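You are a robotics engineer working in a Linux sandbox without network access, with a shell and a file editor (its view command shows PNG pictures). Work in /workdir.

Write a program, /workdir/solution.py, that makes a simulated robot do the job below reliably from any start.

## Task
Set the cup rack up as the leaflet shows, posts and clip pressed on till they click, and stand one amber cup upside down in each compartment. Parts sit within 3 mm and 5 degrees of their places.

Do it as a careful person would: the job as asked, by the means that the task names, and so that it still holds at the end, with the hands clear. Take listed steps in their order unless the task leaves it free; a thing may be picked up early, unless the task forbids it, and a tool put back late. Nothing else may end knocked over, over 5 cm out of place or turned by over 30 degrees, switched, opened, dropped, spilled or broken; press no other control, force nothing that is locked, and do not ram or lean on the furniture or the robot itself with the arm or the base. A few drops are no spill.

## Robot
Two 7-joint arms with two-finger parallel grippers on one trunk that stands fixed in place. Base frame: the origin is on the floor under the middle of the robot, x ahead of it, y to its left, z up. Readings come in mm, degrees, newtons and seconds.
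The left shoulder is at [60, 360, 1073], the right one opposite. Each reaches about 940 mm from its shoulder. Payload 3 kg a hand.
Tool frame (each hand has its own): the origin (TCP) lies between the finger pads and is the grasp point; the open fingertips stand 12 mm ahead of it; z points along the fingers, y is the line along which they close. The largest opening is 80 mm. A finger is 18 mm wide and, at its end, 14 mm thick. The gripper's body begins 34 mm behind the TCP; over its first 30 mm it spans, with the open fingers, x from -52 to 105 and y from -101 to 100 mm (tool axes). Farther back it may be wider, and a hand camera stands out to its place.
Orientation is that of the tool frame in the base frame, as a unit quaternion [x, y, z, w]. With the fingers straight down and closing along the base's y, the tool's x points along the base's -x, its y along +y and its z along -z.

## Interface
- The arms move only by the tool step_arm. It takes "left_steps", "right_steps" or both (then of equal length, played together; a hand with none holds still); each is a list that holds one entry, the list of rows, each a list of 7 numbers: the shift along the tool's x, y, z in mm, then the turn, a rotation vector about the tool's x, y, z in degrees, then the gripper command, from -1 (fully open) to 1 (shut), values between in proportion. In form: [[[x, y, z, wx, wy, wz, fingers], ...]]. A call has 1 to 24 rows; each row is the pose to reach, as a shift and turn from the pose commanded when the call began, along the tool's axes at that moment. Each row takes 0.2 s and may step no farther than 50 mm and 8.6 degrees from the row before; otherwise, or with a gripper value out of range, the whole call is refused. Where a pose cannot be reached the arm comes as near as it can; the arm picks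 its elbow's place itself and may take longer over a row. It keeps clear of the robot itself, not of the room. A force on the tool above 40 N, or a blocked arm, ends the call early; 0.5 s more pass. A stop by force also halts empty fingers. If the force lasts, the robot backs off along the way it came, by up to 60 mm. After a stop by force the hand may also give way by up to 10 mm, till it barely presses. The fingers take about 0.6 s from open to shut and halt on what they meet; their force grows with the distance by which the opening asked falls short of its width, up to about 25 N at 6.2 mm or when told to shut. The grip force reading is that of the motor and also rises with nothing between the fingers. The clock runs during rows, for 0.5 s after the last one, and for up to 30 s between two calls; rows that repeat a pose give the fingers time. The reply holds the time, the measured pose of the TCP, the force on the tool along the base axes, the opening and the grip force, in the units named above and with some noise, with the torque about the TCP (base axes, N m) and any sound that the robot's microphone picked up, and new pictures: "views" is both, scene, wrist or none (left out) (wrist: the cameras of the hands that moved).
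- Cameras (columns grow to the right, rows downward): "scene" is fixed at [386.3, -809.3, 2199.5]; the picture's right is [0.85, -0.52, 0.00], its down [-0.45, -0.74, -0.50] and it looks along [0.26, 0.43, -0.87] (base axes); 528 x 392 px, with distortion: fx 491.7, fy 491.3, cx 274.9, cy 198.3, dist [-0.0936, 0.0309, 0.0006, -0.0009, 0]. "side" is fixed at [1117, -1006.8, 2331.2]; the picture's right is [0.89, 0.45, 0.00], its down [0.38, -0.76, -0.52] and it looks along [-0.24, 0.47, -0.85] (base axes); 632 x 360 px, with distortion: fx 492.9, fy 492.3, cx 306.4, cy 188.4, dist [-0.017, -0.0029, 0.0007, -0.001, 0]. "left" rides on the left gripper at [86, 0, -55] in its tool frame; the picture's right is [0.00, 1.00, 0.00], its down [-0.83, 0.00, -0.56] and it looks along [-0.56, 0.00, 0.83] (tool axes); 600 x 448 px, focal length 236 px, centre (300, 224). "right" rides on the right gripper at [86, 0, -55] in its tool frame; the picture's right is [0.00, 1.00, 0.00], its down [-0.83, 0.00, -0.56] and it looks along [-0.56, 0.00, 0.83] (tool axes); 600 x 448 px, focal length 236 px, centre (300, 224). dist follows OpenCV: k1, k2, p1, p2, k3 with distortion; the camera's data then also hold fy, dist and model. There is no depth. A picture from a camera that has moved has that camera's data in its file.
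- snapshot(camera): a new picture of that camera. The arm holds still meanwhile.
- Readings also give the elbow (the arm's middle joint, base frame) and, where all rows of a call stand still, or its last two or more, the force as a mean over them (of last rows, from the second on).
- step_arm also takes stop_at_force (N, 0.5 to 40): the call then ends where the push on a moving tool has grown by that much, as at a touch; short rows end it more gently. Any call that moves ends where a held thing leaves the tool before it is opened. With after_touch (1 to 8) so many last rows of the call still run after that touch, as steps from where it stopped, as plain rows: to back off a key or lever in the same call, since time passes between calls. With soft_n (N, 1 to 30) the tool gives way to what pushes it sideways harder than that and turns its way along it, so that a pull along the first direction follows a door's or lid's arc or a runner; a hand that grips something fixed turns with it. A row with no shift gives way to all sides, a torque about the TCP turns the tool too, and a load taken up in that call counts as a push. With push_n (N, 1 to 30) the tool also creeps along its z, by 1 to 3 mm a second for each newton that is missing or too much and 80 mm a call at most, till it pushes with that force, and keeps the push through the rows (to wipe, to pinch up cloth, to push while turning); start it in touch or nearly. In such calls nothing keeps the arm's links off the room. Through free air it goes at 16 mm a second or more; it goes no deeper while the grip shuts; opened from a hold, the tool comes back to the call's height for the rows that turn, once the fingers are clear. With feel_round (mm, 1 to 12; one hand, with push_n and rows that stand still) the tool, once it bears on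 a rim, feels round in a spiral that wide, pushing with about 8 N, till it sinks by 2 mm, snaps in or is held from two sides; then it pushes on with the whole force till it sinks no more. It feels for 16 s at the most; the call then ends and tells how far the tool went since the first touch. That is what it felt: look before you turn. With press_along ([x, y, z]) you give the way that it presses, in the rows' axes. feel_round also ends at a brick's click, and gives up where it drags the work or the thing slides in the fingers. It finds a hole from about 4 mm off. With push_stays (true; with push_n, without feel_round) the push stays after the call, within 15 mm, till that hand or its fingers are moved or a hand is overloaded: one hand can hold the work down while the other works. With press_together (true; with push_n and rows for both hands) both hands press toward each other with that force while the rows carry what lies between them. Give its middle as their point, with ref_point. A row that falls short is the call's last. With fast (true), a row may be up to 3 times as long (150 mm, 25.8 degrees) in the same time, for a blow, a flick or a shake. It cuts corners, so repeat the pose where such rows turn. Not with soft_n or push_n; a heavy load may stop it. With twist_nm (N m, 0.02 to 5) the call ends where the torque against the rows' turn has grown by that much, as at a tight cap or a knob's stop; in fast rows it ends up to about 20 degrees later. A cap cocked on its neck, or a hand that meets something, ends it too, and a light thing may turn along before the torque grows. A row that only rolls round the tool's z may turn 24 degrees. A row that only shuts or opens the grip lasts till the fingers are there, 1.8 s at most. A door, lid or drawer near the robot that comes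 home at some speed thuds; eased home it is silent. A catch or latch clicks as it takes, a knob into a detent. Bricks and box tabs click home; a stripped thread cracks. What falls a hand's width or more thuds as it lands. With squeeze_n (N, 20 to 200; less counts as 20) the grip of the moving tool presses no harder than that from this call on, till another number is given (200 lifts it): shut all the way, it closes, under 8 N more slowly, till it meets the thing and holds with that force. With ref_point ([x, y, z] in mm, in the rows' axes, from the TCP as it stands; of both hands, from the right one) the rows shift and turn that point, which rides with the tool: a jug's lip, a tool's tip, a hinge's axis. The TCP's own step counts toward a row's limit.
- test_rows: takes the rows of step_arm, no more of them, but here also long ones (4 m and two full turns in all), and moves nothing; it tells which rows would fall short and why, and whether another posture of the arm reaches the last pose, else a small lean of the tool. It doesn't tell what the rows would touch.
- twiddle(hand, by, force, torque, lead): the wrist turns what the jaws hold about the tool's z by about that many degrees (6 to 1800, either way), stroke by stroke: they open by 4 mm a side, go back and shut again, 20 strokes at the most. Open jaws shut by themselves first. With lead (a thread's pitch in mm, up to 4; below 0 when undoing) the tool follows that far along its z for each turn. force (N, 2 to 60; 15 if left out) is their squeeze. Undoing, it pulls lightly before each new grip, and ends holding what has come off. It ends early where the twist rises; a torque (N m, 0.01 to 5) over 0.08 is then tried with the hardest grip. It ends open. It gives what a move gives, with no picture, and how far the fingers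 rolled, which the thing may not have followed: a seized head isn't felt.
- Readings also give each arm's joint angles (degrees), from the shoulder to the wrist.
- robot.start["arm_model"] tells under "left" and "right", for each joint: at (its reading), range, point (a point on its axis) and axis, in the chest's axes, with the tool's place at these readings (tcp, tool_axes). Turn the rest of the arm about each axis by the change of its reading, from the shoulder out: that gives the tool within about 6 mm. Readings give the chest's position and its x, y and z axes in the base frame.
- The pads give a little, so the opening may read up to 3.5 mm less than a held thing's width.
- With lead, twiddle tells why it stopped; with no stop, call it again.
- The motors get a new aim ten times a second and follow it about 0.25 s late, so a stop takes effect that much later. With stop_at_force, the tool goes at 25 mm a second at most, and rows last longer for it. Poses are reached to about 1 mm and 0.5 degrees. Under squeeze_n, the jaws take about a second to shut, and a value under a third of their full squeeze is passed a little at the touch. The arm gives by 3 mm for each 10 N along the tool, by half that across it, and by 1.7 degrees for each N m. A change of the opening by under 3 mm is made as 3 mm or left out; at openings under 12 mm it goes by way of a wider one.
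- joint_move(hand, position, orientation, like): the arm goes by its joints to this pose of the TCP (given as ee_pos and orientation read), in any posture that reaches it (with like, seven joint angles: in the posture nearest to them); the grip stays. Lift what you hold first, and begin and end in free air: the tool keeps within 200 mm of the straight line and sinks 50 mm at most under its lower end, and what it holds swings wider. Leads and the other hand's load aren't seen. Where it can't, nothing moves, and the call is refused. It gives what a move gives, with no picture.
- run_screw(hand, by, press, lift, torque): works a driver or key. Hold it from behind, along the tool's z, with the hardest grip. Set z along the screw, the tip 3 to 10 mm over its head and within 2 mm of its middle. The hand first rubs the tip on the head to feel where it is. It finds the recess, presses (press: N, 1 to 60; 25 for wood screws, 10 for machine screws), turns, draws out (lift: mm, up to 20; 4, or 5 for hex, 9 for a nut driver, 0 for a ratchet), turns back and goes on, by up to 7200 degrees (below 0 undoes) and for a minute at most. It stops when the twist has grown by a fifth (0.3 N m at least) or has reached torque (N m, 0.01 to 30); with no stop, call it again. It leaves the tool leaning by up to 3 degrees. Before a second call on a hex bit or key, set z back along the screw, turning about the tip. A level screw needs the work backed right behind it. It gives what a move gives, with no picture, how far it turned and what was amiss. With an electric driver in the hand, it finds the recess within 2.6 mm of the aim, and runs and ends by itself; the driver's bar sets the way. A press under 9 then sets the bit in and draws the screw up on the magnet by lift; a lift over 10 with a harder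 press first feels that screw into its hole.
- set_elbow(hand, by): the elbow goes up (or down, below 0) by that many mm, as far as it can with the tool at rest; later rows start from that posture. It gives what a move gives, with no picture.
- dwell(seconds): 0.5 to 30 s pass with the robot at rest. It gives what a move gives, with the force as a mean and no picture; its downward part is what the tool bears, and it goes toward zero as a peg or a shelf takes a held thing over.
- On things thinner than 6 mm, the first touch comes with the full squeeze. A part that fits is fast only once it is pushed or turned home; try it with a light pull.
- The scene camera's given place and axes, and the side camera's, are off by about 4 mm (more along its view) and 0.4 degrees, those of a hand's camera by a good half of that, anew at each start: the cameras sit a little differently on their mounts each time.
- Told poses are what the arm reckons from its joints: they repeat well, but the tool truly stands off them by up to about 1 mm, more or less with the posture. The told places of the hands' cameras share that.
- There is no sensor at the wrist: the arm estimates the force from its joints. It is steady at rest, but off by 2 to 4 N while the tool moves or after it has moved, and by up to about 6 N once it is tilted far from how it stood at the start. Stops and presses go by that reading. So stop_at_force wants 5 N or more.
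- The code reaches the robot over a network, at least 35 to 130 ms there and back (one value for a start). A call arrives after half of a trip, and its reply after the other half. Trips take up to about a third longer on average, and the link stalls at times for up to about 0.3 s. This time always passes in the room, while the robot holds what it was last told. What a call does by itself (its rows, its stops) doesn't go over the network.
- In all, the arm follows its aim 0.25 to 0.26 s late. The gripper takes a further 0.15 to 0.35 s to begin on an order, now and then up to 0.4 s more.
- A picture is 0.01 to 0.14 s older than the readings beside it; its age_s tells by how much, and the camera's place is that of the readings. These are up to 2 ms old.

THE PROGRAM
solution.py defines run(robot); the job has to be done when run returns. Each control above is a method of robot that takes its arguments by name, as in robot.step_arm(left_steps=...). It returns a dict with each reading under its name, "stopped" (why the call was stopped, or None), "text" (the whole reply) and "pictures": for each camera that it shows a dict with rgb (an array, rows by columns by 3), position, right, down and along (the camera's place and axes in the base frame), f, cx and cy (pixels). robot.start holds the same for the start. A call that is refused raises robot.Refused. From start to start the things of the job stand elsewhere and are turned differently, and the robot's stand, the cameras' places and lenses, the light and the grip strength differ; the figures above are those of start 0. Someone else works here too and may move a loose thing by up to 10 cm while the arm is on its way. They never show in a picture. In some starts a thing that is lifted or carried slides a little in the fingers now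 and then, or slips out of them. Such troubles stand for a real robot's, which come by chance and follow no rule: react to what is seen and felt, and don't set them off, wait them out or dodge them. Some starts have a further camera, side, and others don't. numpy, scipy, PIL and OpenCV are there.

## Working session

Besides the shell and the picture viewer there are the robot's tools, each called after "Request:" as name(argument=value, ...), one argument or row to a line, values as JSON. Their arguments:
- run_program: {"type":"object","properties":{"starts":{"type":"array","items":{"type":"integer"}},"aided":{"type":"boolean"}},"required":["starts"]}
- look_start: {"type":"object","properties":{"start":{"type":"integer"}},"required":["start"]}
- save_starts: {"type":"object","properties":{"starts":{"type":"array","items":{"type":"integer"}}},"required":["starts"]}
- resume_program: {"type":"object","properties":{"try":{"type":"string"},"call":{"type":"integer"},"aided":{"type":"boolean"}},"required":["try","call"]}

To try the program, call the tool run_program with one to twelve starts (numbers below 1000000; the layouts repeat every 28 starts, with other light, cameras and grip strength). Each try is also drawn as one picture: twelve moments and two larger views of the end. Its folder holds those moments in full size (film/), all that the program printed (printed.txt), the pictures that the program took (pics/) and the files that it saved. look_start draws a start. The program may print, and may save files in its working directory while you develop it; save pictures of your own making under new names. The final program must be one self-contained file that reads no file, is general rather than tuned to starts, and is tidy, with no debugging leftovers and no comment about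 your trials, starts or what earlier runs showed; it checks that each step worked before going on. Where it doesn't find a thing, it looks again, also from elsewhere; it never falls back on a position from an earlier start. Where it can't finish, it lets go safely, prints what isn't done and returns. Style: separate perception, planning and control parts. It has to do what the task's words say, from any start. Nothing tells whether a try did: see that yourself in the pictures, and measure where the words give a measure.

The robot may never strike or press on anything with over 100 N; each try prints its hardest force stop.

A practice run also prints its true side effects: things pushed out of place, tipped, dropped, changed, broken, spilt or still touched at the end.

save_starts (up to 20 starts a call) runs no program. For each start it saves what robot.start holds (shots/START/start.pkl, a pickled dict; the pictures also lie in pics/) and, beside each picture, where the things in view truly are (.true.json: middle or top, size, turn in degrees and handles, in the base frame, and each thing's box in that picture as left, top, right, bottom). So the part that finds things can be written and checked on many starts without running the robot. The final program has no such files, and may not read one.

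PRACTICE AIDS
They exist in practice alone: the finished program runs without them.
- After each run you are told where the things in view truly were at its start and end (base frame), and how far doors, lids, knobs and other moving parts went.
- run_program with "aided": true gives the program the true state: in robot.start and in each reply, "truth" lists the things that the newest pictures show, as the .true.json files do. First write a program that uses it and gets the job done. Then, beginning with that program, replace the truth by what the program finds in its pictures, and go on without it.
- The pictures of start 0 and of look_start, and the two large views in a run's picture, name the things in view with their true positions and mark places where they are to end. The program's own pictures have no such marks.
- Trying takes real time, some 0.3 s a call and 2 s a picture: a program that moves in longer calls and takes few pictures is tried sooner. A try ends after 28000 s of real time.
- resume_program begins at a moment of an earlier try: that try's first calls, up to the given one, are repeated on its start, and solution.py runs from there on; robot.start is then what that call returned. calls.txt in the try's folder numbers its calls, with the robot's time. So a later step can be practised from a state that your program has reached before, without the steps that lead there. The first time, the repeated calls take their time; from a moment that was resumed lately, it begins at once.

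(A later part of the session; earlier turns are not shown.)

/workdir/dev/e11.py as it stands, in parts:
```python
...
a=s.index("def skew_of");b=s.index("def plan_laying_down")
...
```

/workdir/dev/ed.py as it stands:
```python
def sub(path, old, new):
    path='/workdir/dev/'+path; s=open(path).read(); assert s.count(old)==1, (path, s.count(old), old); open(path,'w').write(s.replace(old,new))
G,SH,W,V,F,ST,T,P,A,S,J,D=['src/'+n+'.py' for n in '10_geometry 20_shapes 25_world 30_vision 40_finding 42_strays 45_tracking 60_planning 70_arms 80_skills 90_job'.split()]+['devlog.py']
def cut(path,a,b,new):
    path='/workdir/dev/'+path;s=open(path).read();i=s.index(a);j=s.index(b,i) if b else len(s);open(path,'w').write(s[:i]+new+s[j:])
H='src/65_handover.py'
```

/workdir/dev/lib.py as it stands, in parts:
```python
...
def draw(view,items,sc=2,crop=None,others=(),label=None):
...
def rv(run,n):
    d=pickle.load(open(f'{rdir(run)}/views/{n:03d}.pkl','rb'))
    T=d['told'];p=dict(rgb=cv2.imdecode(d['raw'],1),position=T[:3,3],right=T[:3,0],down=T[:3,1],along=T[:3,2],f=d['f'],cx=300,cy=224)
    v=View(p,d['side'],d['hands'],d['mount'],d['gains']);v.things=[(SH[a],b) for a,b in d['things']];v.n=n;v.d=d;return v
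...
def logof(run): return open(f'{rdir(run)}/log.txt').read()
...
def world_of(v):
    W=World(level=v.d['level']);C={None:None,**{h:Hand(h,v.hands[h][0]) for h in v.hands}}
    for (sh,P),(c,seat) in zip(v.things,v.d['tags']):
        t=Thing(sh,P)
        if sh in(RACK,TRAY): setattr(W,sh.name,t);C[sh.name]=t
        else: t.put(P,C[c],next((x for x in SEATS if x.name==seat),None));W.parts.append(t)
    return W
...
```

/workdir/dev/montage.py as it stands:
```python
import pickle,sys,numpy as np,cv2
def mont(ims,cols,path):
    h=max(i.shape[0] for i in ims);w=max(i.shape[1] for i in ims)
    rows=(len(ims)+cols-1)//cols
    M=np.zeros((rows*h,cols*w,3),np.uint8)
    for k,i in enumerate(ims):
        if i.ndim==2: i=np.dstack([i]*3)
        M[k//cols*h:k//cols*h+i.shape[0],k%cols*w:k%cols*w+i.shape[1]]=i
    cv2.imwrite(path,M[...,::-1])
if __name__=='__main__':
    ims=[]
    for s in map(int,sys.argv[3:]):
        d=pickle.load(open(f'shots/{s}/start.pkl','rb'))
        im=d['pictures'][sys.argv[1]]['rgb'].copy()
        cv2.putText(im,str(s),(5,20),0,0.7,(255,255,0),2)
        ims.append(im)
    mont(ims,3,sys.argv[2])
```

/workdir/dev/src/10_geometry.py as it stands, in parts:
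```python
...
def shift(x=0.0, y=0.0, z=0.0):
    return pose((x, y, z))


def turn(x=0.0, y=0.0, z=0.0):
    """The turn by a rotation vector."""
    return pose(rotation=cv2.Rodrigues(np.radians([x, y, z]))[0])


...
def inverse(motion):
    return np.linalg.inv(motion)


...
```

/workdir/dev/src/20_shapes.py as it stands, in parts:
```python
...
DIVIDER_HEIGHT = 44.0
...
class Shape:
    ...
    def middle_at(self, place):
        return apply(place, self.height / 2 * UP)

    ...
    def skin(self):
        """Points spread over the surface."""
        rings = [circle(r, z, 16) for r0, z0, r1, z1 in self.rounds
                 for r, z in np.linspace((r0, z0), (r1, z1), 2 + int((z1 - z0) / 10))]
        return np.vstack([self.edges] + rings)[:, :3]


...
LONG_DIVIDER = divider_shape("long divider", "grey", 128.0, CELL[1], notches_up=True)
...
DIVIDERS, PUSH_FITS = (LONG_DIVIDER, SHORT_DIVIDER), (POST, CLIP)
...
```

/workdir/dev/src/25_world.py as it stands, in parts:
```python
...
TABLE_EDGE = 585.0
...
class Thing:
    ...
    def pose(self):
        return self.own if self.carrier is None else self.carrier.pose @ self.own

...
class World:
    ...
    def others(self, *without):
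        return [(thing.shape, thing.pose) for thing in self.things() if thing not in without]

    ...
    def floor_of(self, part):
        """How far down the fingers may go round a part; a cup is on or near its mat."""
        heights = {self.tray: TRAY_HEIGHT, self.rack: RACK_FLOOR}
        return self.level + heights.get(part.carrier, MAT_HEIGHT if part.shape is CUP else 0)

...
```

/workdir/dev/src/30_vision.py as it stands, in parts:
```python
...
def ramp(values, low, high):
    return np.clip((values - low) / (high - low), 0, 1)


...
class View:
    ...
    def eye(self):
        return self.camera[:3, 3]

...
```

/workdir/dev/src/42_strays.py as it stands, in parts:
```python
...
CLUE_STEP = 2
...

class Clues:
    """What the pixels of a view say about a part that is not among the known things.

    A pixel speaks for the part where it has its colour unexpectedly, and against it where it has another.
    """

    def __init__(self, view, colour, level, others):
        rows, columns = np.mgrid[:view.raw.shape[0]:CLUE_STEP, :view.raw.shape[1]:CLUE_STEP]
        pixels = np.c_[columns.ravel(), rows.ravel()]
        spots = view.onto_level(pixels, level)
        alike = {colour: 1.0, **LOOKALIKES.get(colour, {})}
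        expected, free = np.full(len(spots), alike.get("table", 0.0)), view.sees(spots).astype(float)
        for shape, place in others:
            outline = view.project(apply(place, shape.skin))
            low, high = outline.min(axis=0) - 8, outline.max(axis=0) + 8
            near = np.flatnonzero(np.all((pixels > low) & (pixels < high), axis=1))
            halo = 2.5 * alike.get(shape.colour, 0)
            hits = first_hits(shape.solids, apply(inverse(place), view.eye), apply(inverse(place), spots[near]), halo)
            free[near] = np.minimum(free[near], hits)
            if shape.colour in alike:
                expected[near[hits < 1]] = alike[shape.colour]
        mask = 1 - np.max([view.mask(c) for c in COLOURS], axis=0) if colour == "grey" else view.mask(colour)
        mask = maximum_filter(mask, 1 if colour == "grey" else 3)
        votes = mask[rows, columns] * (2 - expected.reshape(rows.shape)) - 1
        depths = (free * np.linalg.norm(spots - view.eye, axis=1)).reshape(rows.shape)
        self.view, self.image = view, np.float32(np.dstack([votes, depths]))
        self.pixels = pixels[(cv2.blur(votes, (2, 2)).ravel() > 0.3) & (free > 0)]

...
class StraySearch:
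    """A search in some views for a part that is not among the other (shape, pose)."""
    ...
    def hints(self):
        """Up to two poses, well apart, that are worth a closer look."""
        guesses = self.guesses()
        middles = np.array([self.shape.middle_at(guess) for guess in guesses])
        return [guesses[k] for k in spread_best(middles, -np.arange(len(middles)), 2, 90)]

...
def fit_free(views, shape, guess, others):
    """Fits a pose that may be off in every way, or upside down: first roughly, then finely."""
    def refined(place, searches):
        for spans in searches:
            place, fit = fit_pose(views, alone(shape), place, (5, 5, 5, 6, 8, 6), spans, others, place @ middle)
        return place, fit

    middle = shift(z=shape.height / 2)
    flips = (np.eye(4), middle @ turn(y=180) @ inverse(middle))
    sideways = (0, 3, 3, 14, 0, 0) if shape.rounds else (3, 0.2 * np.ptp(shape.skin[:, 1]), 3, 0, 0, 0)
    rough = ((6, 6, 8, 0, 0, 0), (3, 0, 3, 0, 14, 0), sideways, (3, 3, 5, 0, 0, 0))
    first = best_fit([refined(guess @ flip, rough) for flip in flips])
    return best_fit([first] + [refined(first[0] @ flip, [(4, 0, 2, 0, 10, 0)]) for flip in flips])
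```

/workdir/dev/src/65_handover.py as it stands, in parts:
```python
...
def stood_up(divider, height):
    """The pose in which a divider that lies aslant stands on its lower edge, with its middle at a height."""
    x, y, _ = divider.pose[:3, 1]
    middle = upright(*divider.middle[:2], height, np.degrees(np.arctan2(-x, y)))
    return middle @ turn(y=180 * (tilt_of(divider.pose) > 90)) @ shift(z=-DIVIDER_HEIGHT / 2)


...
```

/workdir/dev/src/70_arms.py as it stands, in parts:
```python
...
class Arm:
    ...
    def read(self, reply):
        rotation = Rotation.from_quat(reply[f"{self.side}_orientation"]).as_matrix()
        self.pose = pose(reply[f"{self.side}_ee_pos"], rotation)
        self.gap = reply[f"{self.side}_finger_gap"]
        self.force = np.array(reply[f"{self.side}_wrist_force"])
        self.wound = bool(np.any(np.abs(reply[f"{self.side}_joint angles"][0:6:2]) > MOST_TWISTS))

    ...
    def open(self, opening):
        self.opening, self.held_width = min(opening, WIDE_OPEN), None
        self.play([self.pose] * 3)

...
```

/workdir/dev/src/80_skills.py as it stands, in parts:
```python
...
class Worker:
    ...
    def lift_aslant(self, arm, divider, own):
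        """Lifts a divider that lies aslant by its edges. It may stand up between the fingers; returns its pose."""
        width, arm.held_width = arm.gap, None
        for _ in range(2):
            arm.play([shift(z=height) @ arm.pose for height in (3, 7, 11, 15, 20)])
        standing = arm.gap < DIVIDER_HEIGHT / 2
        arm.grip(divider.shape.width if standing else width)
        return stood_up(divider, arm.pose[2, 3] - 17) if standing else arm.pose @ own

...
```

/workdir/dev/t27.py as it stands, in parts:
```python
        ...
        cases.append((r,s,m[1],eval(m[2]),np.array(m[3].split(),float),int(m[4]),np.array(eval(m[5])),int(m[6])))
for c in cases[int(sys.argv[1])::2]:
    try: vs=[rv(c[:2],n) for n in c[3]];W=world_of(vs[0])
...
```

View /tmp/a.png

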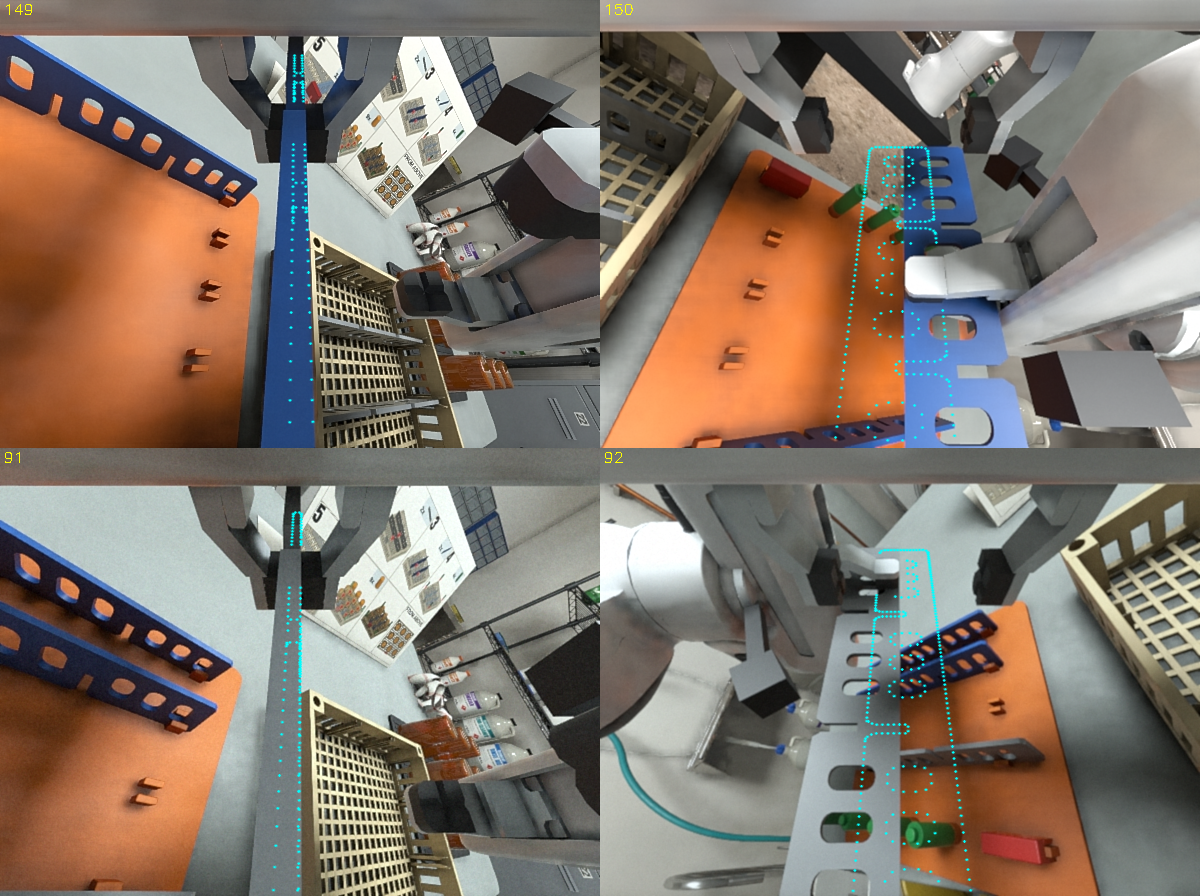

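```bash
cd /workdir/dev; python3 - <<'E'
from ed import *
sub(S,'''        """Lifts a divider that lies aslant by its edges. It may stand up between the fingers; returns its pose."""
        width, arm.held_width = arm.gap, None
''','''        """A divider that lies aslant may stand up as the fingers shut, or as they lift it. Returns its pose."""
        if arm.gap < DIVIDER_HEIGHT / 2:
            return stood_up(divider, self.world.floor_of(divider) + DIVIDER_HEIGHT / 2)
        width, arm.held_width = arm.gap, None
''')
E
grep -n "above 40\|over 40\|40 N\|limit" ../runs/029_start12/log.txt | cut -c1-200 | head -5;  sed -n '304,343p;488,520p' ../runs/029_start12/log.txt | grep -v "look \|park\|stand_by\|ok rack\|rescue none\|plan none" | cut -c1-150 | sed 's/ w[0-9]* / /'; cat > t22.py <<'E'
from lib import *
L=logof((29,12))
for m in re.finditer(r'guesses long divider (\[[\d, ]+\]) (.*)',L):
    ns=eval(m[1])
    if len(ns)==6: print(ns,m[2],{str((t['centre'],t['tilt'])) for n in ns for t in rv((29,12),n).d['truth'] if 'long' in t['name']})
E
python3 t22.py
```

```text
516:#253 t657 w1020 grip/open L [663.8  34.9 760.5] g 41.7 F [0.5 0.6 2.9] j 25 51 5  1 (left hand): the force on the tool passed its limit at 40 N (the readings are from after the stop)
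677:TEXT "time: 843.6\nleft_ee_pos: [641.1, 430.2, 1000.1]\nleft_orientation: [0.0, 1.0, 0.001, 0.003]\nleft_wrist_force: [-0.1, 2.7, 1.6]\nleft_wrist_torque: [-0.46, -0.09, -0.1]\nleft_finger_gap: 79
759:TEXT "time: 939.6\nleft_ee_pos: [640.8, 429.6, 1000.1]\nleft_orientation: [0.002, 1.0, 0.0, -0.002]\nleft_wrist_force: [-0.7, 1.5, 1.7]\nleft_wrist_torque: [-0.25, -0.18, -0.28]\nleft_finger_gap: 
   FOUND long divider [153, 155, 158] [685.2 315.3 771.6] t2 true
   plan left cost 14.6 lean 12.03 roll -92.46 -60.89 spare 177.44 20.13 cpu 0.34
#160 t398 take/go L [677.5 260.5 840.5] g 18.7 F [-0.1  1.   0.3] j -30 39 39  
    ok tray [715.1 214.8 741.1] -6.4 d [-1.1 -0.7 -0.1  0.1 -0.3 -0. ] s 0.34 1326 c 1.0 0.12
    ok long divider [673.3 220.2 749.2] -6.3 d [ 0.2  0.3 -0.1 -0.  -0.   0.1] s 0.42 198 c 1.0 0.17
#162 t402 lower_fingers/feel L [677.7 259.1 789.2] g 18.7 F [1.8 1.6 2.2] j -26 45 35  
#163 t404 grip/open L [677.7 259.1 789.4] g 3.1 F [1.7 1.4 2.2] j -26 45 35  
#164 t406 fetch/rise L [678.  260.3 814.2] g 3.1 F [1.3 0.7 1. ] j -28 42 36  
== far long divider
#165 t410 attempt/go L [731.2 -81.7 853.1] g 3.1 F [0.8 0.9 0.2] j 14 65 31  
    ok long divider [ 731.6 -112.1  813.3] 0.5 d [ 8.3 -0.1 -0.8 -0.   0.  -0.1] s 0.4 559 c 1.0 0.82
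#169 t417 attempt/insert L [732.  -88.1 853.8] g 3.1 F [1.5 0.9 0.9] j 15 66 30  
    ok long divider [ 732.  -118.7  813.4] 0.4 d [ 0.4 -0.2 -0.5 -0.   0.  -0. ] s 0.38 556 c 1.0 0.82
#172 t424 insert/feel L [732.1 -88.6 787.7] g 3.1 F [0.7 2.2 0.9] j 17 73 29  19 (left hand): the force on the tool changed by as much as was ask
#173 t426 release/open L [731.6 -88.3 787.6] g 14.4 F [0.1 1.7 0.8] j 17 73 28  
#174 t428 let_go/release L [731.1 -88.7 847.4] g 14.4 F [0.9 0.6 0.3] j 16 66 29  
    ok long divider [ 731.8 -119.7  747.4] 0.8 d [-0.1 -0.5  0.4 -0.  -0.   0.1] s 0.45 740 c 1.0 1.0
    sits far long divider [-0.1 -0.5  0.4] [-0.  -0.   0.1]
   plan left cost 0.93 lean 0.34 roll -92.64 -50.5 spare 181.76 35.43 cpu 0.01
#178 t434 take/go L [683.2 315.1 838.7] g 19.1 F [0.8 1.2 0.9] j -23 35 28  
    ok tray [706.3 215.9 741. ] -5.6 d [-8.9  0.  -0.1  0.1 -0.6  0.8] s 0.24 1055 c 0.9 0.5
    NO long divider [676.2 314.8 748.7] -5.6 d [ 1.7 -0.1 -0.   0.   0.  -0. ] s 0.03 253 c 0.31 0.9
TROUBLE the long divider is not where it was
   FOUND long divider [234, 236, 239, 241] [776.7  47.5 749. ] t74 true ([776.0, 47.0, 748.0], 73)
   rescue left [663.3  35.1 760.8] lean 8.34 44.0 9 (8, 0, 0) cpu 0.81
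#244 t634 lower_fingers/feel R [ 555.7 -121.5  799.3] g 80.0 F [ 1.1  0.8 -0.5] j -12 33 34  
#245 t638 push/feel R [ 635.  -120.9  799. ] g 80.0 F [-2.8  0.  -1.4] j -12 41 33  
#246 t642 push/feel R [ 715.4 -121.5  800. ] g 80.0 F [-3.2  0.4  0. ] j -11 49 32  
#247 t644 make_room/push R [ 705.3 -121.3  889.5] g 80.0 F [-2.3 -0.6 -1.2] j -17 38 39  
   rescue left [663.3  35.1 760.8] lean 8.34 44.0 9 (8, 0, 0) cpu 0.83
#250 t652 take/go L [663.   28.7 809.5] g 53.0 F [-0.4  1.8  1.2] j 26 46 4  
    ok long divider [778.   27.4 744.6] 94.6 d [ 1.   0.5  1.3 -0.  -0.   0.5] s 0.6 433 c 1.0 1.0
#252 t656 lower_fingers/feel L [663.9  35.5 759. ] g 53.0 F [-0.5  2.9  3.5] j 25 51 5  
#253 t657 grip/open L [663.8  34.9 760.5] g 41.7 F [0.5 0.6 2.9] j 25 51 5  1 (left hand): the force on the tool passed its limit at 40 N (the r
#254 t658 fetch/lift_aslant L [664.3  34.6 779.2] g 0.0 F [0.6 0.2 0.8] j 25 49 5  
#255 t660 fetch/lift_aslant L [664.   34.8 799.1] g 0.0 F [0.3 1.7 1.3] j 25 47 5  
#256 t661 grip/open L [663.9  34.8 798.9] g 0.0 F [0.4 1.7 1.2] j 25 47 5  
TROUBLE the fingers shut to 0 mm instead of 4 mm
[59, 61, 63, 65, 67, 69] [756.  158.3 749.6] t83 [757.7 197.8 751.6] t98 {'([682.0, 214.0, 770.0], 0)', '([752.0, 158.0, 758.0], 65)'}
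[141, 143, 145, 147, 149, 151] [751.8 366.  764.9] t36 [805.9 370.1 758.6] t115 {'([677.0, 227.0, 770.0], 7)', '([777.0, 47.0, 748.0], 82)'}
[182, 184, 186, 188, 190, 192] [577.8 364.9 763.7] t30 [581.1 325.3 772.5] t15 {'([731.0, -121.0, 768.0], 0)', '([776.0, 47.0, 748.0], 73)'}
[212, 214, 216, 218, 220, 222] [571.8 225.8 766.5] t9 [767.6  44.  754.1] t68 {'([731.0, -121.0, 768.0], 0)', '([776.0, 47.0, 748.0], 73)'}
[261, 263, 265, 267, 269, 271] [585.9 330.9 773. ] t5 [575.2 227.9 768.6] t1 {'([779.0, 35.0, 742.0], 90)', '([881.0, -123.0, 768.0], 0)'}
[297, 299, 301, 303, 305, 307] [583.7 356.9 767.1] t12 [576.8 335.6 770.4] t26 {'([731.0, -122.0, 768.0], 0)', '([778.0, 37.0, 742.0], 90)'}
[326, 328, 330, 332, 334, 336] [581.  276.9 768.9] t3 [589.8 337.6 806.8] t21 {'([731.0, -122.0, 768.0], 0)', '([778.0, 37.0, 742.0], 90)'}
[358, 360, 362, 364, 366, 368] [744.8 372.6 755.8] t69 [580.6 274.  764.7] t3 {'([731.0, -122.0, 768.0], 0)', '([778.0, 37.0, 742.0], 90)'}
```

```bash
cd /workdir/dev; cat > t22.py <<'E'
from lib import *
vs=[rv((29,12),n) for n in (297,299,301,303,305,307)];W=world_of(vs[-1])
S=StraySearch(vs,LONG_DIVIDER,W.level,W.others());ims=[]
for k in (0,3):
    v=vs[k];ims.append(draw(v,[],1,label=v.n));c=S.clues[k].image
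    im=np.uint8(np.clip(127+127*c[...,0]*(c[...,1]>0),0,255));ims.append(cv2.resize(cv2.cvtColor(im,cv2.COLOR_GRAY2RGB),(600,448),interpolation=0)[::-1,::-1].copy())
mont(ims,2,'/tmp/a.png')
E
python3 t22.py
```

```text
(no output)
```

View /tmp/a.png

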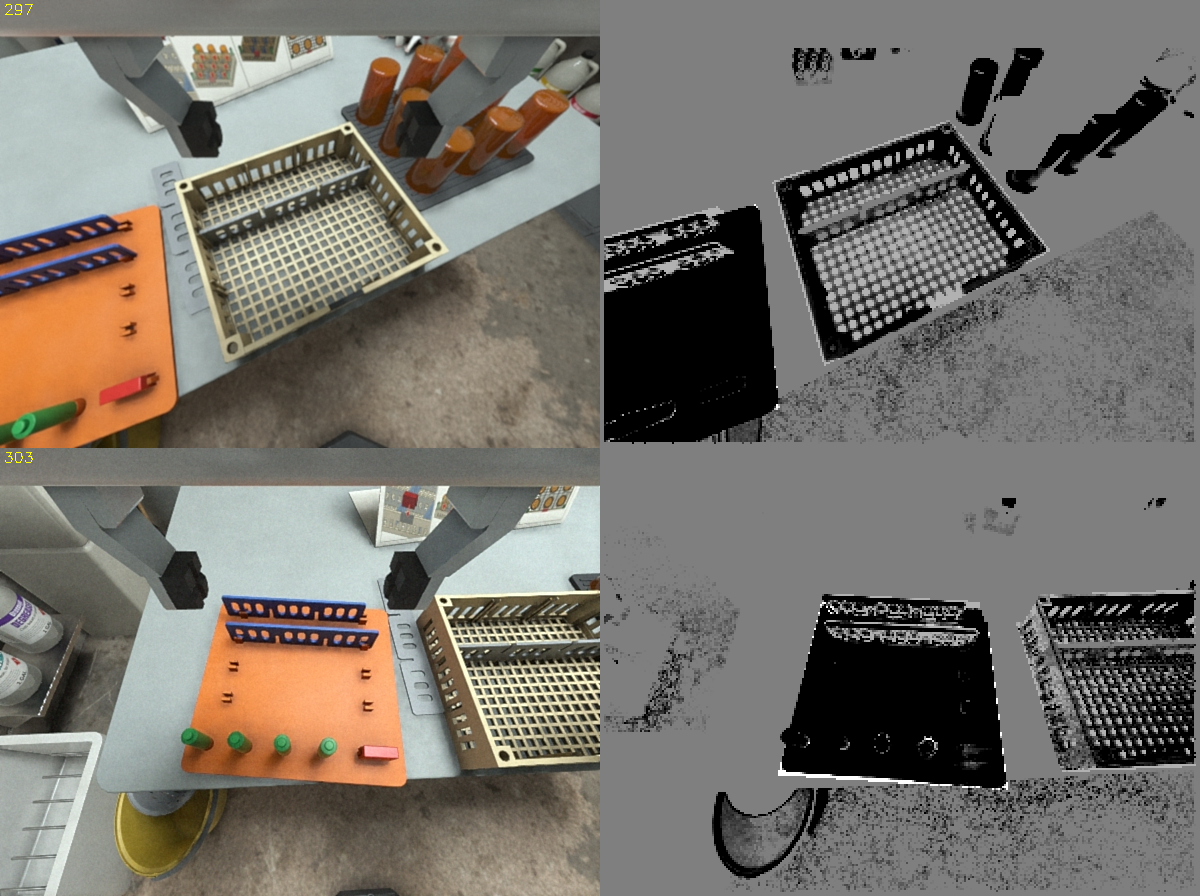

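```bash
cd /workdir/dev; cat > t28.py <<'E'
from lib import *
cases=[]
for d in sorted(glob.glob('/workdir/runs/0*_start*')):
    try: L=open(d+'/log.txt').read()
    except: continue
    r,s=int(d.split('/')[-1][:3]),int(d.split('start')[1])
    ms=[eval(m[1]) for m in re.finditer(r'guesses long divider (\[[\d, ]+\]) (.*)',L) if len(eval(m[1]))==6]
    cases+=[(r,s,ns) for ns in (ms if (r,s)==(29,12) else ms[:2])]
out=[]
for r,s,ns in cases[int(sys.argv[1])::2]:
    try: vs=[rv((r,s),n) for n in ns];W=world_of(vs[-1])
    except Exception as e: continue
    T=[np.array(t['centre']) for v in vs for t in v.d['truth'] or [] if 'long' in t['name'] and all(np.linalg.norm(p.middle-t['centre'])>12 for p in W.parts if p.shape is LONG_DIVIDER)]
    if not T: continue
    H=StraySearch(vs,LONG_DIVIDER,W.level,W.others()).hints()
    out.append(f"{r}/{s}/{ns[0]}:{[round(min(np.linalg.norm(LONG_DIVIDER.middle_at(h)-t) for t in T)) for h in H]}")
print(' '.join(out))
E
export OMP_NUM_THREADS=1; (python3 t28.py 0 & python3 t28.py 1; wait) | sort
python3 - <<'E'
from ed import *
sub(ST,'''

class Clues:
''','''BARE_AREA = ((TABLE_EDGE + 25, 930.0), (-270.0, 440.0))


def marks_on_table(view, spots, free):
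    """For the pixels that show these spots: whether there are edges where the bare table should be."""
    low, high = np.transpose(BARE_AREA)
    covered = (free < 1) | np.any((spots[:, :2] < low) | (spots[:, :2] > high), axis=1)
    shade = np.log(cv2.GaussianBlur(view.rgb.mean(axis=2), (0, 0), 1) + 10)
    edges = maximum_filter(ramp(np.hypot(*np.gradient(shade)), 0.012, 0.03), 5)[::CLUE_STEP, ::CLUE_STEP]
    return edges * ~maximum_filter(covered.reshape(edges.shape), 7)


class Clues:
''')
sub(ST,'''        depths = (free *''','''        if "table" in alike:
            votes += 0.7 * marks_on_table(view, spots, free)
        depths = (free *''')
E
echo new; (python3 t28.py 0 & python3 t28.py 1; wait) | sort
```

```text
13/34/74:[3] 15/39/59:[6] 24/13/210:[2] 24/7/91:[6] 28/10/114:[285, 189] 28/2/44:[6, 91] 28/7/44:[10] 28/8/59:[2] 29/10/44:[14, 81] 29/12/141:[321, 120] 29/12/212:[353, 256] 29/12/297:[375, 146] 29/12/358:[353, 357] 29/14/59:[8, 109] 29/6/59:[18, 107] 29/8/59:[4, 101]
13/34/98:[2] 18/36/76:[6] 24/13/174:[27] 24/7/44:[8] 28/10/59:[37, 71] 28/13/60:[14] 28/4/74:[13] 28/7/72:[12] 28/8/95:[5, 99] 29/12/59:[9] 29/12/182:[315, 13] 29/12/261:[359, 137] 29/12/326:[288, 215] 29/13/60:[1] 29/16/59:[15, 107] 29/7/44:[15]
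new
13/34/74:[2] 15/39/59:[8, 96] 24/13/210:[12, 84] 24/7/91:[8] 28/10/114:[101, 186] 28/2/44:[8, 92] 28/7/44:[11] 28/8/59:[2, 96] 29/10/44:[16, 96] 29/12/141:[51, 65] 29/12/212:[11, 84] 29/12/297:[6, 111] 29/12/358:[9, 113] 29/14/59:[21, 100] 29/6/59:[56, 169] 29/8/59:[4]
13/34/98:[2] 18/36/76:[1] 24/13/174:[9] 24/7/44:[7] 28/10/59:[12, 111] 28/13/60:[14] 28/4/74:[5, 110] 28/7/72:[10] 28/8/95:[12, 101] 29/12/59:[12] 29/12/182:[17, 87] 29/12/261:[149] 29/12/326:[29, 82] 29/13/60:[2] 29/16/59:[18, 74] 29/7/44:[6, 92]
```

```bash
cd /workdir/dev; grep -A1 "look L review_carrier" ../runs/029_start12/log.txt | grep "tray" | cut -c1-120; sed -i 's/^for c in cases\[/cases=[c for c in cases if len(sys.argv)<3 or sys.argv[2] in c[2]]\nfor c in cases[/' t27.py; export OMP_NUM_THREADS=1; (timeout 570 python3 t27.py 0 long > /tmp/o1.txt 2>&1 & timeout 570 python3 t27.py 1 long > /tmp/o2.txt 2>&1; wait); cat /tmp/o1.txt /tmp/o2.txt | sed "s/, 'long divider'//" | paste - - | cut -c1-150
```

```text
    ok tray [789.1 206.9 741.7] -5.1 d [-0.  0.  0.  0.  0.  0.] s 0.46 3930 c 0.98 0.68
    ok tray [721.8 213.2 741.8] -5.1 d [ 0. -0. -0.  0. -0.  0.] s 0.38 3451 c 0.92 0.72
    ok tray [716.3 215.4 742.1] -6.4 d [ 0.  0. -0.  0. -0. -0.] s 0.3 3557 c 0.89 0.72
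    ok tray [707.2 216.2 741.1] -5.5 d [ 0. -0. -0.  0. -0.  0.] s 0.28 2856 c 0.96 0.74
    ok tray [707.5 216.7 741.1] -5.5 d [ 0. -0. -0.  0. -0.  0.] s 0.34 2849 c 0.97 0.74
    ok tray [707.3 216.5 741.2] -5.4 d [ 0.  0.  0.  0. -0. -0.] s 0.36 2855 c 0.97 0.75
    ok tray [707.7 216.1 740.9] -5.4 d [ 0. -0. -0.  0. -0.  0.] s 0.35 2864 c 0.98 0.74
    ok tray [708.  216.3 740.9] -5.4 d [ 0. -0. -0.  0.  0.  0.] s 0.34 2847 c 0.99 0.74
    ok tray [707.6 216.2 741.2] -5.4 d [ 0.  0. -0.  0. -0. -0.] s 0.35 2855 c 0.97 0.75
(15, 39) old 1.1 0 new 1.1 0 true 0	(24, 13) old 1.6 67 new 1.6 67 true 66
(24, 13) old 5.0 67 new 5.1 67 true 66	(24, 7) old 1.1 90 new 1.1 90 true 90
(24, 7) old 11.2 20 new 11.2 20 true 7	(24, 7) old 10.9 20 new 45.4 159 true 7
(24, 7) old 26.5 65 new 26.5 65 true 7	(28, 13) old 3.1 90 new 3.1 90 true 90
(28, 4) old 1.1 4 new 1.1 4 true 4	(28, 7) old 29.9 90 new 30.0 90 true 1
(28, 7) old 0.8 93 new none true 90	(28, 7) old 29.4 90 new 29.3 90 true 0
(28, 7) old 1.0 84 new 45.9 92 true 83	(28, 8) old 2.0 66 new 2.0 66 true 66
(29, 10) old 1.6 4 new 84.9 4 true 4	(29, 12) old 1.3 74 new 5.2 73 true 73
(29, 14) old 0.9 8 new 0.9 8 true 7	(29, 6) old 2.8 6 new 0.3 0 true 0
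(29, 8) old 1.8 66 new 1.8 66 true 66	(18, 36) old 0.8 91 new 0.9 91 true 90
(24, 13) old 2.1 67 new 2.1 67 true 66	(24, 7) old 27.3 90 new 27.3 90 true 7
(24, 7) old 1.4 90 new 1.4 90 true 90	(24, 7) old 11.1 21 new 11.3 22 true 7
(24, 7) old 11.1 23 new 11.1 23 true 7	(28, 10) old 3.9 172 new 3.8 8 true 0
(28, 2) old 1.6 14 new 1.6 14 true 14	(28, 7) old 2.1 92 new 2.0 91 true 91
(28, 7) old 1.3 91 new 1.3 91 true 90	(28, 7) old 1.0 92 new 1.0 92 true 90
(28, 7) old 1.3 92 new 1.3 92 true 90	(28, 7) old 1.2 92 new 1.1 92 true 92
(28, 8) old 3.1 6 new 3.1 6 true 0	(29, 12) old 4.2 64 new 4.2 64 true 65
(29, 13) old 1.5 67 new 1.4 67 true 66	(29, 16) old 0.4 4 new 0.3 4 true 5
(29, 7) old 0.6 8 new 0.6 8 true 9	
```

```bash
cd /workdir/dev; for s in 6 10 8; do grep -B9 "TROUBLE the short divider is not where" ../runs/029_start$s/log.txt | grep "short div\|tray" | cut -c1-140; grep "FOUND short" ../runs/029_start$s/log.txt | cut -c1-140; echo; done; grep -B3 "TROUBLE no short" ../runs/029_start13/log.txt | cut -c1-140;  grep "FOUND short" ../runs/029_start13/log.txt | cut -c1-140
```

```text
    ok tray [725.2 183.5 740.1] 1.8 d [ 5.3  2.   0.7  0.2 -0.  -1.2] s 0.35 598 c 1.0 0.46
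    ok tray [725.1 182.6 740. ] 1.5 d [-0.1 -0.9  0.7  0.2 -0.2 -0.3] s 0.37 438 c 1.0 0.38
    NO short divider [827.5 172.8 750.1] -175.5 d [ 0.4 -0.   0.   0.   0.   0.1] s 0.14 255 c 0.11 0.95
TROUBLE the short divider is not where it was
   FOUND short divider [131, 133, 136] [835.9 174.6 770.9] t2 true ([836.0, 176.0, 770.0], 3)
   FOUND short divider [162, 164, 167, 169] [824.8 173.8 770.2] t1 true ([824.0, 174.0, 770.0], 0)

    ok short divider [806.1 159.8 759.2] -102.3 d [ 0. -0.  0.  0. -0.  0.] s 0.63 1487 c 0.96 1.0
   FOUND short divider [138, 140, 143, 145] [784.7 154.5 760. ] t88 true ([784.0, 156.0, 759.0], 88)
    ok tray [721.  180.  740.9] 1.1 d [-0.8  1.   0.1 -0.  -0.   0.1] s 0.21 418 c 0.92 0.33
    NO short divider [800.5 160.7 759.3] -99.8 d [ 1.1 -4.5 -0.  -0.   0.   0.4] s 0.02 256 c 0.27 0.8
TROUBLE the short divider is not where it was
   FOUND short divider [138, 140, 143, 145] [784.7 154.5 760. ] t88 true ([784.0, 156.0, 759.0], 88)
   FOUND short divider [163, 165, 168, 170] [756.4 160.5 759.5] t90 true ([756.0, 162.0, 758.0], 90)

    ok short divider [ 697.1 -164.6  747.3] 90.3 d [ 0.1 -0.5  0.4 -0.   0.   0. ] s 0.4 543 c 0.83 0.88
    sits right short divider [0.5 0.1 0.4] [-0.  0.  0.]
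    ok tray [724.5 177.9 740.9] 1.3 d [-0.  -0.8  0.   0.2  0.1 -0.1] s 0.51 533 c 1.0 0.34
    NO short divider [833.8 180.7 749.6] 1.2 d [-0. -0. -0. -0.  0. -0.] s 0.57 256 c 0.0 0.97
TROUBLE the short divider is not where it was
   FOUND short divider [120, 122, 125, 127] [743.8 115.2 763.7] t127 true ([743.0, 115.0, 762.0], 127)
   FOUND short divider [247, 249, 252, 254] [662.8 415.3 744.3] t90 true ([663.0, 414.0, 742.0], 90)
   FOUND short divider [307, 309, 312] [832.9 181.3 772.8] t9 true ([830.0, 181.0, 770.0], 0)

   plan none cpu 0.0
   plan none cpu 0.0
   plan none cpu 0.0
TROUBLE no short divider is in sight and within reach
   FOUND short divider [144, 146, 149, 151] none
   FOUND short divider [193, 195, 198, 200] [777.6 184.9 771.5] t10 true ([776.0, 187.0, 770.0], 4)
```

```bash
cd /workdir/dev; python3 - <<'E'
from ed import *
sub(ST,'''    """Fits a pose that may be off in every way, or upside down: first roughly, then finely."""''','''    """Fits a pose that may be off in every way or upside down; that of a divider also by one of its three bays."""''')
sub(ST,'''    middle = shift(z=shape.height / 2)
    flips = (np.eye(4), middle @ turn(y=180) @ inverse(middle))
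    sideways = (0, 3, 3, 14, 0, 0) if shape.rounds else (3, 0.2 * np.ptp(shape.skin[:, 1]), 3, 0, 0, 0)
''','''    middle, length = shift(z=shape.height / 2), np.ptp(shape.skin[:, 1])
    flips = [np.eye(4), middle @ turn(y=180) @ inverse(middle)]
    bays = [shift(y=length / 3), shift(y=-length / 3)] if shape in DIVIDERS else []
    sideways = (0, 3, 3, 14, 0, 0) if shape.rounds else (3, length / 5, 3, 0, 0, 0)
''')
sub(ST,'''[refined(first[0] @ flip, [(4, 0, 2, 0, 10, 0)]) for flip in flips])''','''[refined(first[0] @ change, [(4, 0, 2, 0, 10, 0)]) for change in flips + bays])''')
E
sed -i 's/^for c in cases\[/cases=[c for c in cases if len(sys.argv)<4 or c[0]>=int(sys.argv[3])]\nfor c in cases[/' t27.py; export OMP_NUM_THREADS=1; (timeout 570 python3 t27.py 0 div 28 > /tmp/o1.txt 2>&1 & timeout 570 python3 t27.py 1 div 28 > /tmp/o2.txt 2>&1; wait); cat /tmp/o1.txt /tmp/o2.txt | sed "s/ divider'//" | paste - - | cut -c1-150
```

```text
(28, 10, 'long) old 3.9 172 new 3.9 172 true 0	(28, 10, 'short) old 4.0 15 new 2.8 8 true 7
(28, 13, 'long) old 3.1 90 new 3.1 90 true 90	(28, 2, 'long) old 1.6 14 new 1.6 14 true 14
(28, 2, 'short) old 1.4 0 new 1.4 0 true 0	(28, 4, 'long) old 1.1 4 new 1.1 4 true 4
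(28, 7, 'long) old 2.1 92 new 2.0 91 true 91	(28, 7, 'long) old 1.3 91 new 1.3 91 true 90
(28, 7, 'long) old 1.0 92 new 1.0 92 true 90	(28, 7, 'long) old 1.3 92 new 1.3 92 true 90
(28, 7, 'long) old 1.2 92 new 1.1 92 true 92	(28, 8, 'long) old 3.1 6 new 3.1 6 true 0
(29, 10, 'short) old 1.9 88 new 1.9 88 true 88	(29, 12, 'long) old 4.2 64 new 4.2 64 true 65
(29, 13, 'long) old 1.5 67 new 1.4 67 true 66	(29, 14, 'long) old 0.9 8 new 0.9 8 true 7
(29, 16, 'long) old 0.4 4 new 0.3 4 true 5	(29, 16, 'short) old 1.6 90 new 1.5 90 true 90
(29, 6, 'short) old 1.7 2 new 1.7 2 true 3	(29, 7, 'long) old 0.6 8 new 0.6 8 true 9
(29, 8, 'long) old 1.8 66 new 1.8 66 true 66	(29, 8, 'short) old 2.6 90 new 2.6 90 true 90
(28, 10, 'short) old 3.6 6 new 3.7 6 true 0	(28, 10, 'short) old 3.0 8 new 3.0 8 true 7
(28, 13, 'short) old 1.3 7 new 5.0 6 true 8	(28, 2, 'short) old 2.3 60 new 2.3 60 true 60
(28, 2, 'short) old 0.9 108 new 0.9 107 true 106	(28, 4, 'short) old 5.6 92 new 5.6 92 true 93
(28, 7, 'long) old 29.9 90 new 30.0 90 true 1	(28, 7, 'long) old 0.8 93 new none true 90
(28, 7, 'long) old 29.4 90 new 29.3 90 true 0	(28, 7, 'long) old 1.0 84 new 45.9 92 true 83
(28, 8, 'long) old 2.0 66 new 2.0 66 true 66	(29, 10, 'long) old 1.6 4 new 1.7 4 true 4
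(29, 10, 'short) old 2.2 90 new 2.2 90 true 90	(29, 12, 'long) old 1.3 74 new 5.2 73 true 73
(29, 13, 'short) old 3.0 10 new 3.0 10 true 4	(29, 14, 'short) old 0.6 0 new 19.5 6 true 0
(29, 16, 'short) old 3.2 7 new 3.2 7 true 0	(29, 6, 'long) old 2.8 6 new 0.3 0 true 0
(29, 6, 'short) old 0.8 1 new 0.9 1 true 0	(29, 7, 'short) old 1.0 76 new 0.9 76 true 75
(29, 8, 'short) old 1.9 127 new 1.9 127 true 127	(29, 8, 'short) old 4.0 9 new 4.1 9 true 0
```

```bash
cd /workdir/dev; cat build.sh; ls; wc -l src/*.py; awk 'length>120' src/*.py
```

```text
#!/bin/bash
cd /workdir/dev; cat src/*.py "$@" > ../solution.py; python3 -m py_compile ../solution.py && rm -rf ../__pycache__
a.png
b.png
base.py
build.sh
devlog.py
drop.py
drop2.py
e1.py
e10.py
e11.py
e12.py
e13.py
e2.py
e3.py
e4.py
e5.py
e6.py
e7.py
e8.py
e9.py
ed.py
geo.py
lg.sh
lib.py
lt.sh
m1.png
mc.py
mock.py
montage.py
old
q.py
room.py
score.py
src
t1.py
t10.py
t11.py
t12.py
t13.py
t14.py
t15.py
t16.py
t17.py
t18.py
t19.py
t2.py
t20.py
t21.py
t22.py
t23.py
t24.py
t25.py
t26.py
t27.py
t28.py
t3.py
t4.py
t5.py
t6.py
t7.py
t8.py
t9.py
v.py
x.py
x_raise.py
   173 src/10_geometry.py
   162 src/20_shapes.py
   166 src/25_world.py
   246 src/30_vision.py
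   119 src/40_finding.py
   172 src/42_strays.py
   167 src/45_tracking.py
   319 src/60_planning.py
   217 src/65_handover.py
   113 src/70_arms.py
   402 src/80_skills.py
   121 src/90_job.py
  2377 total
```

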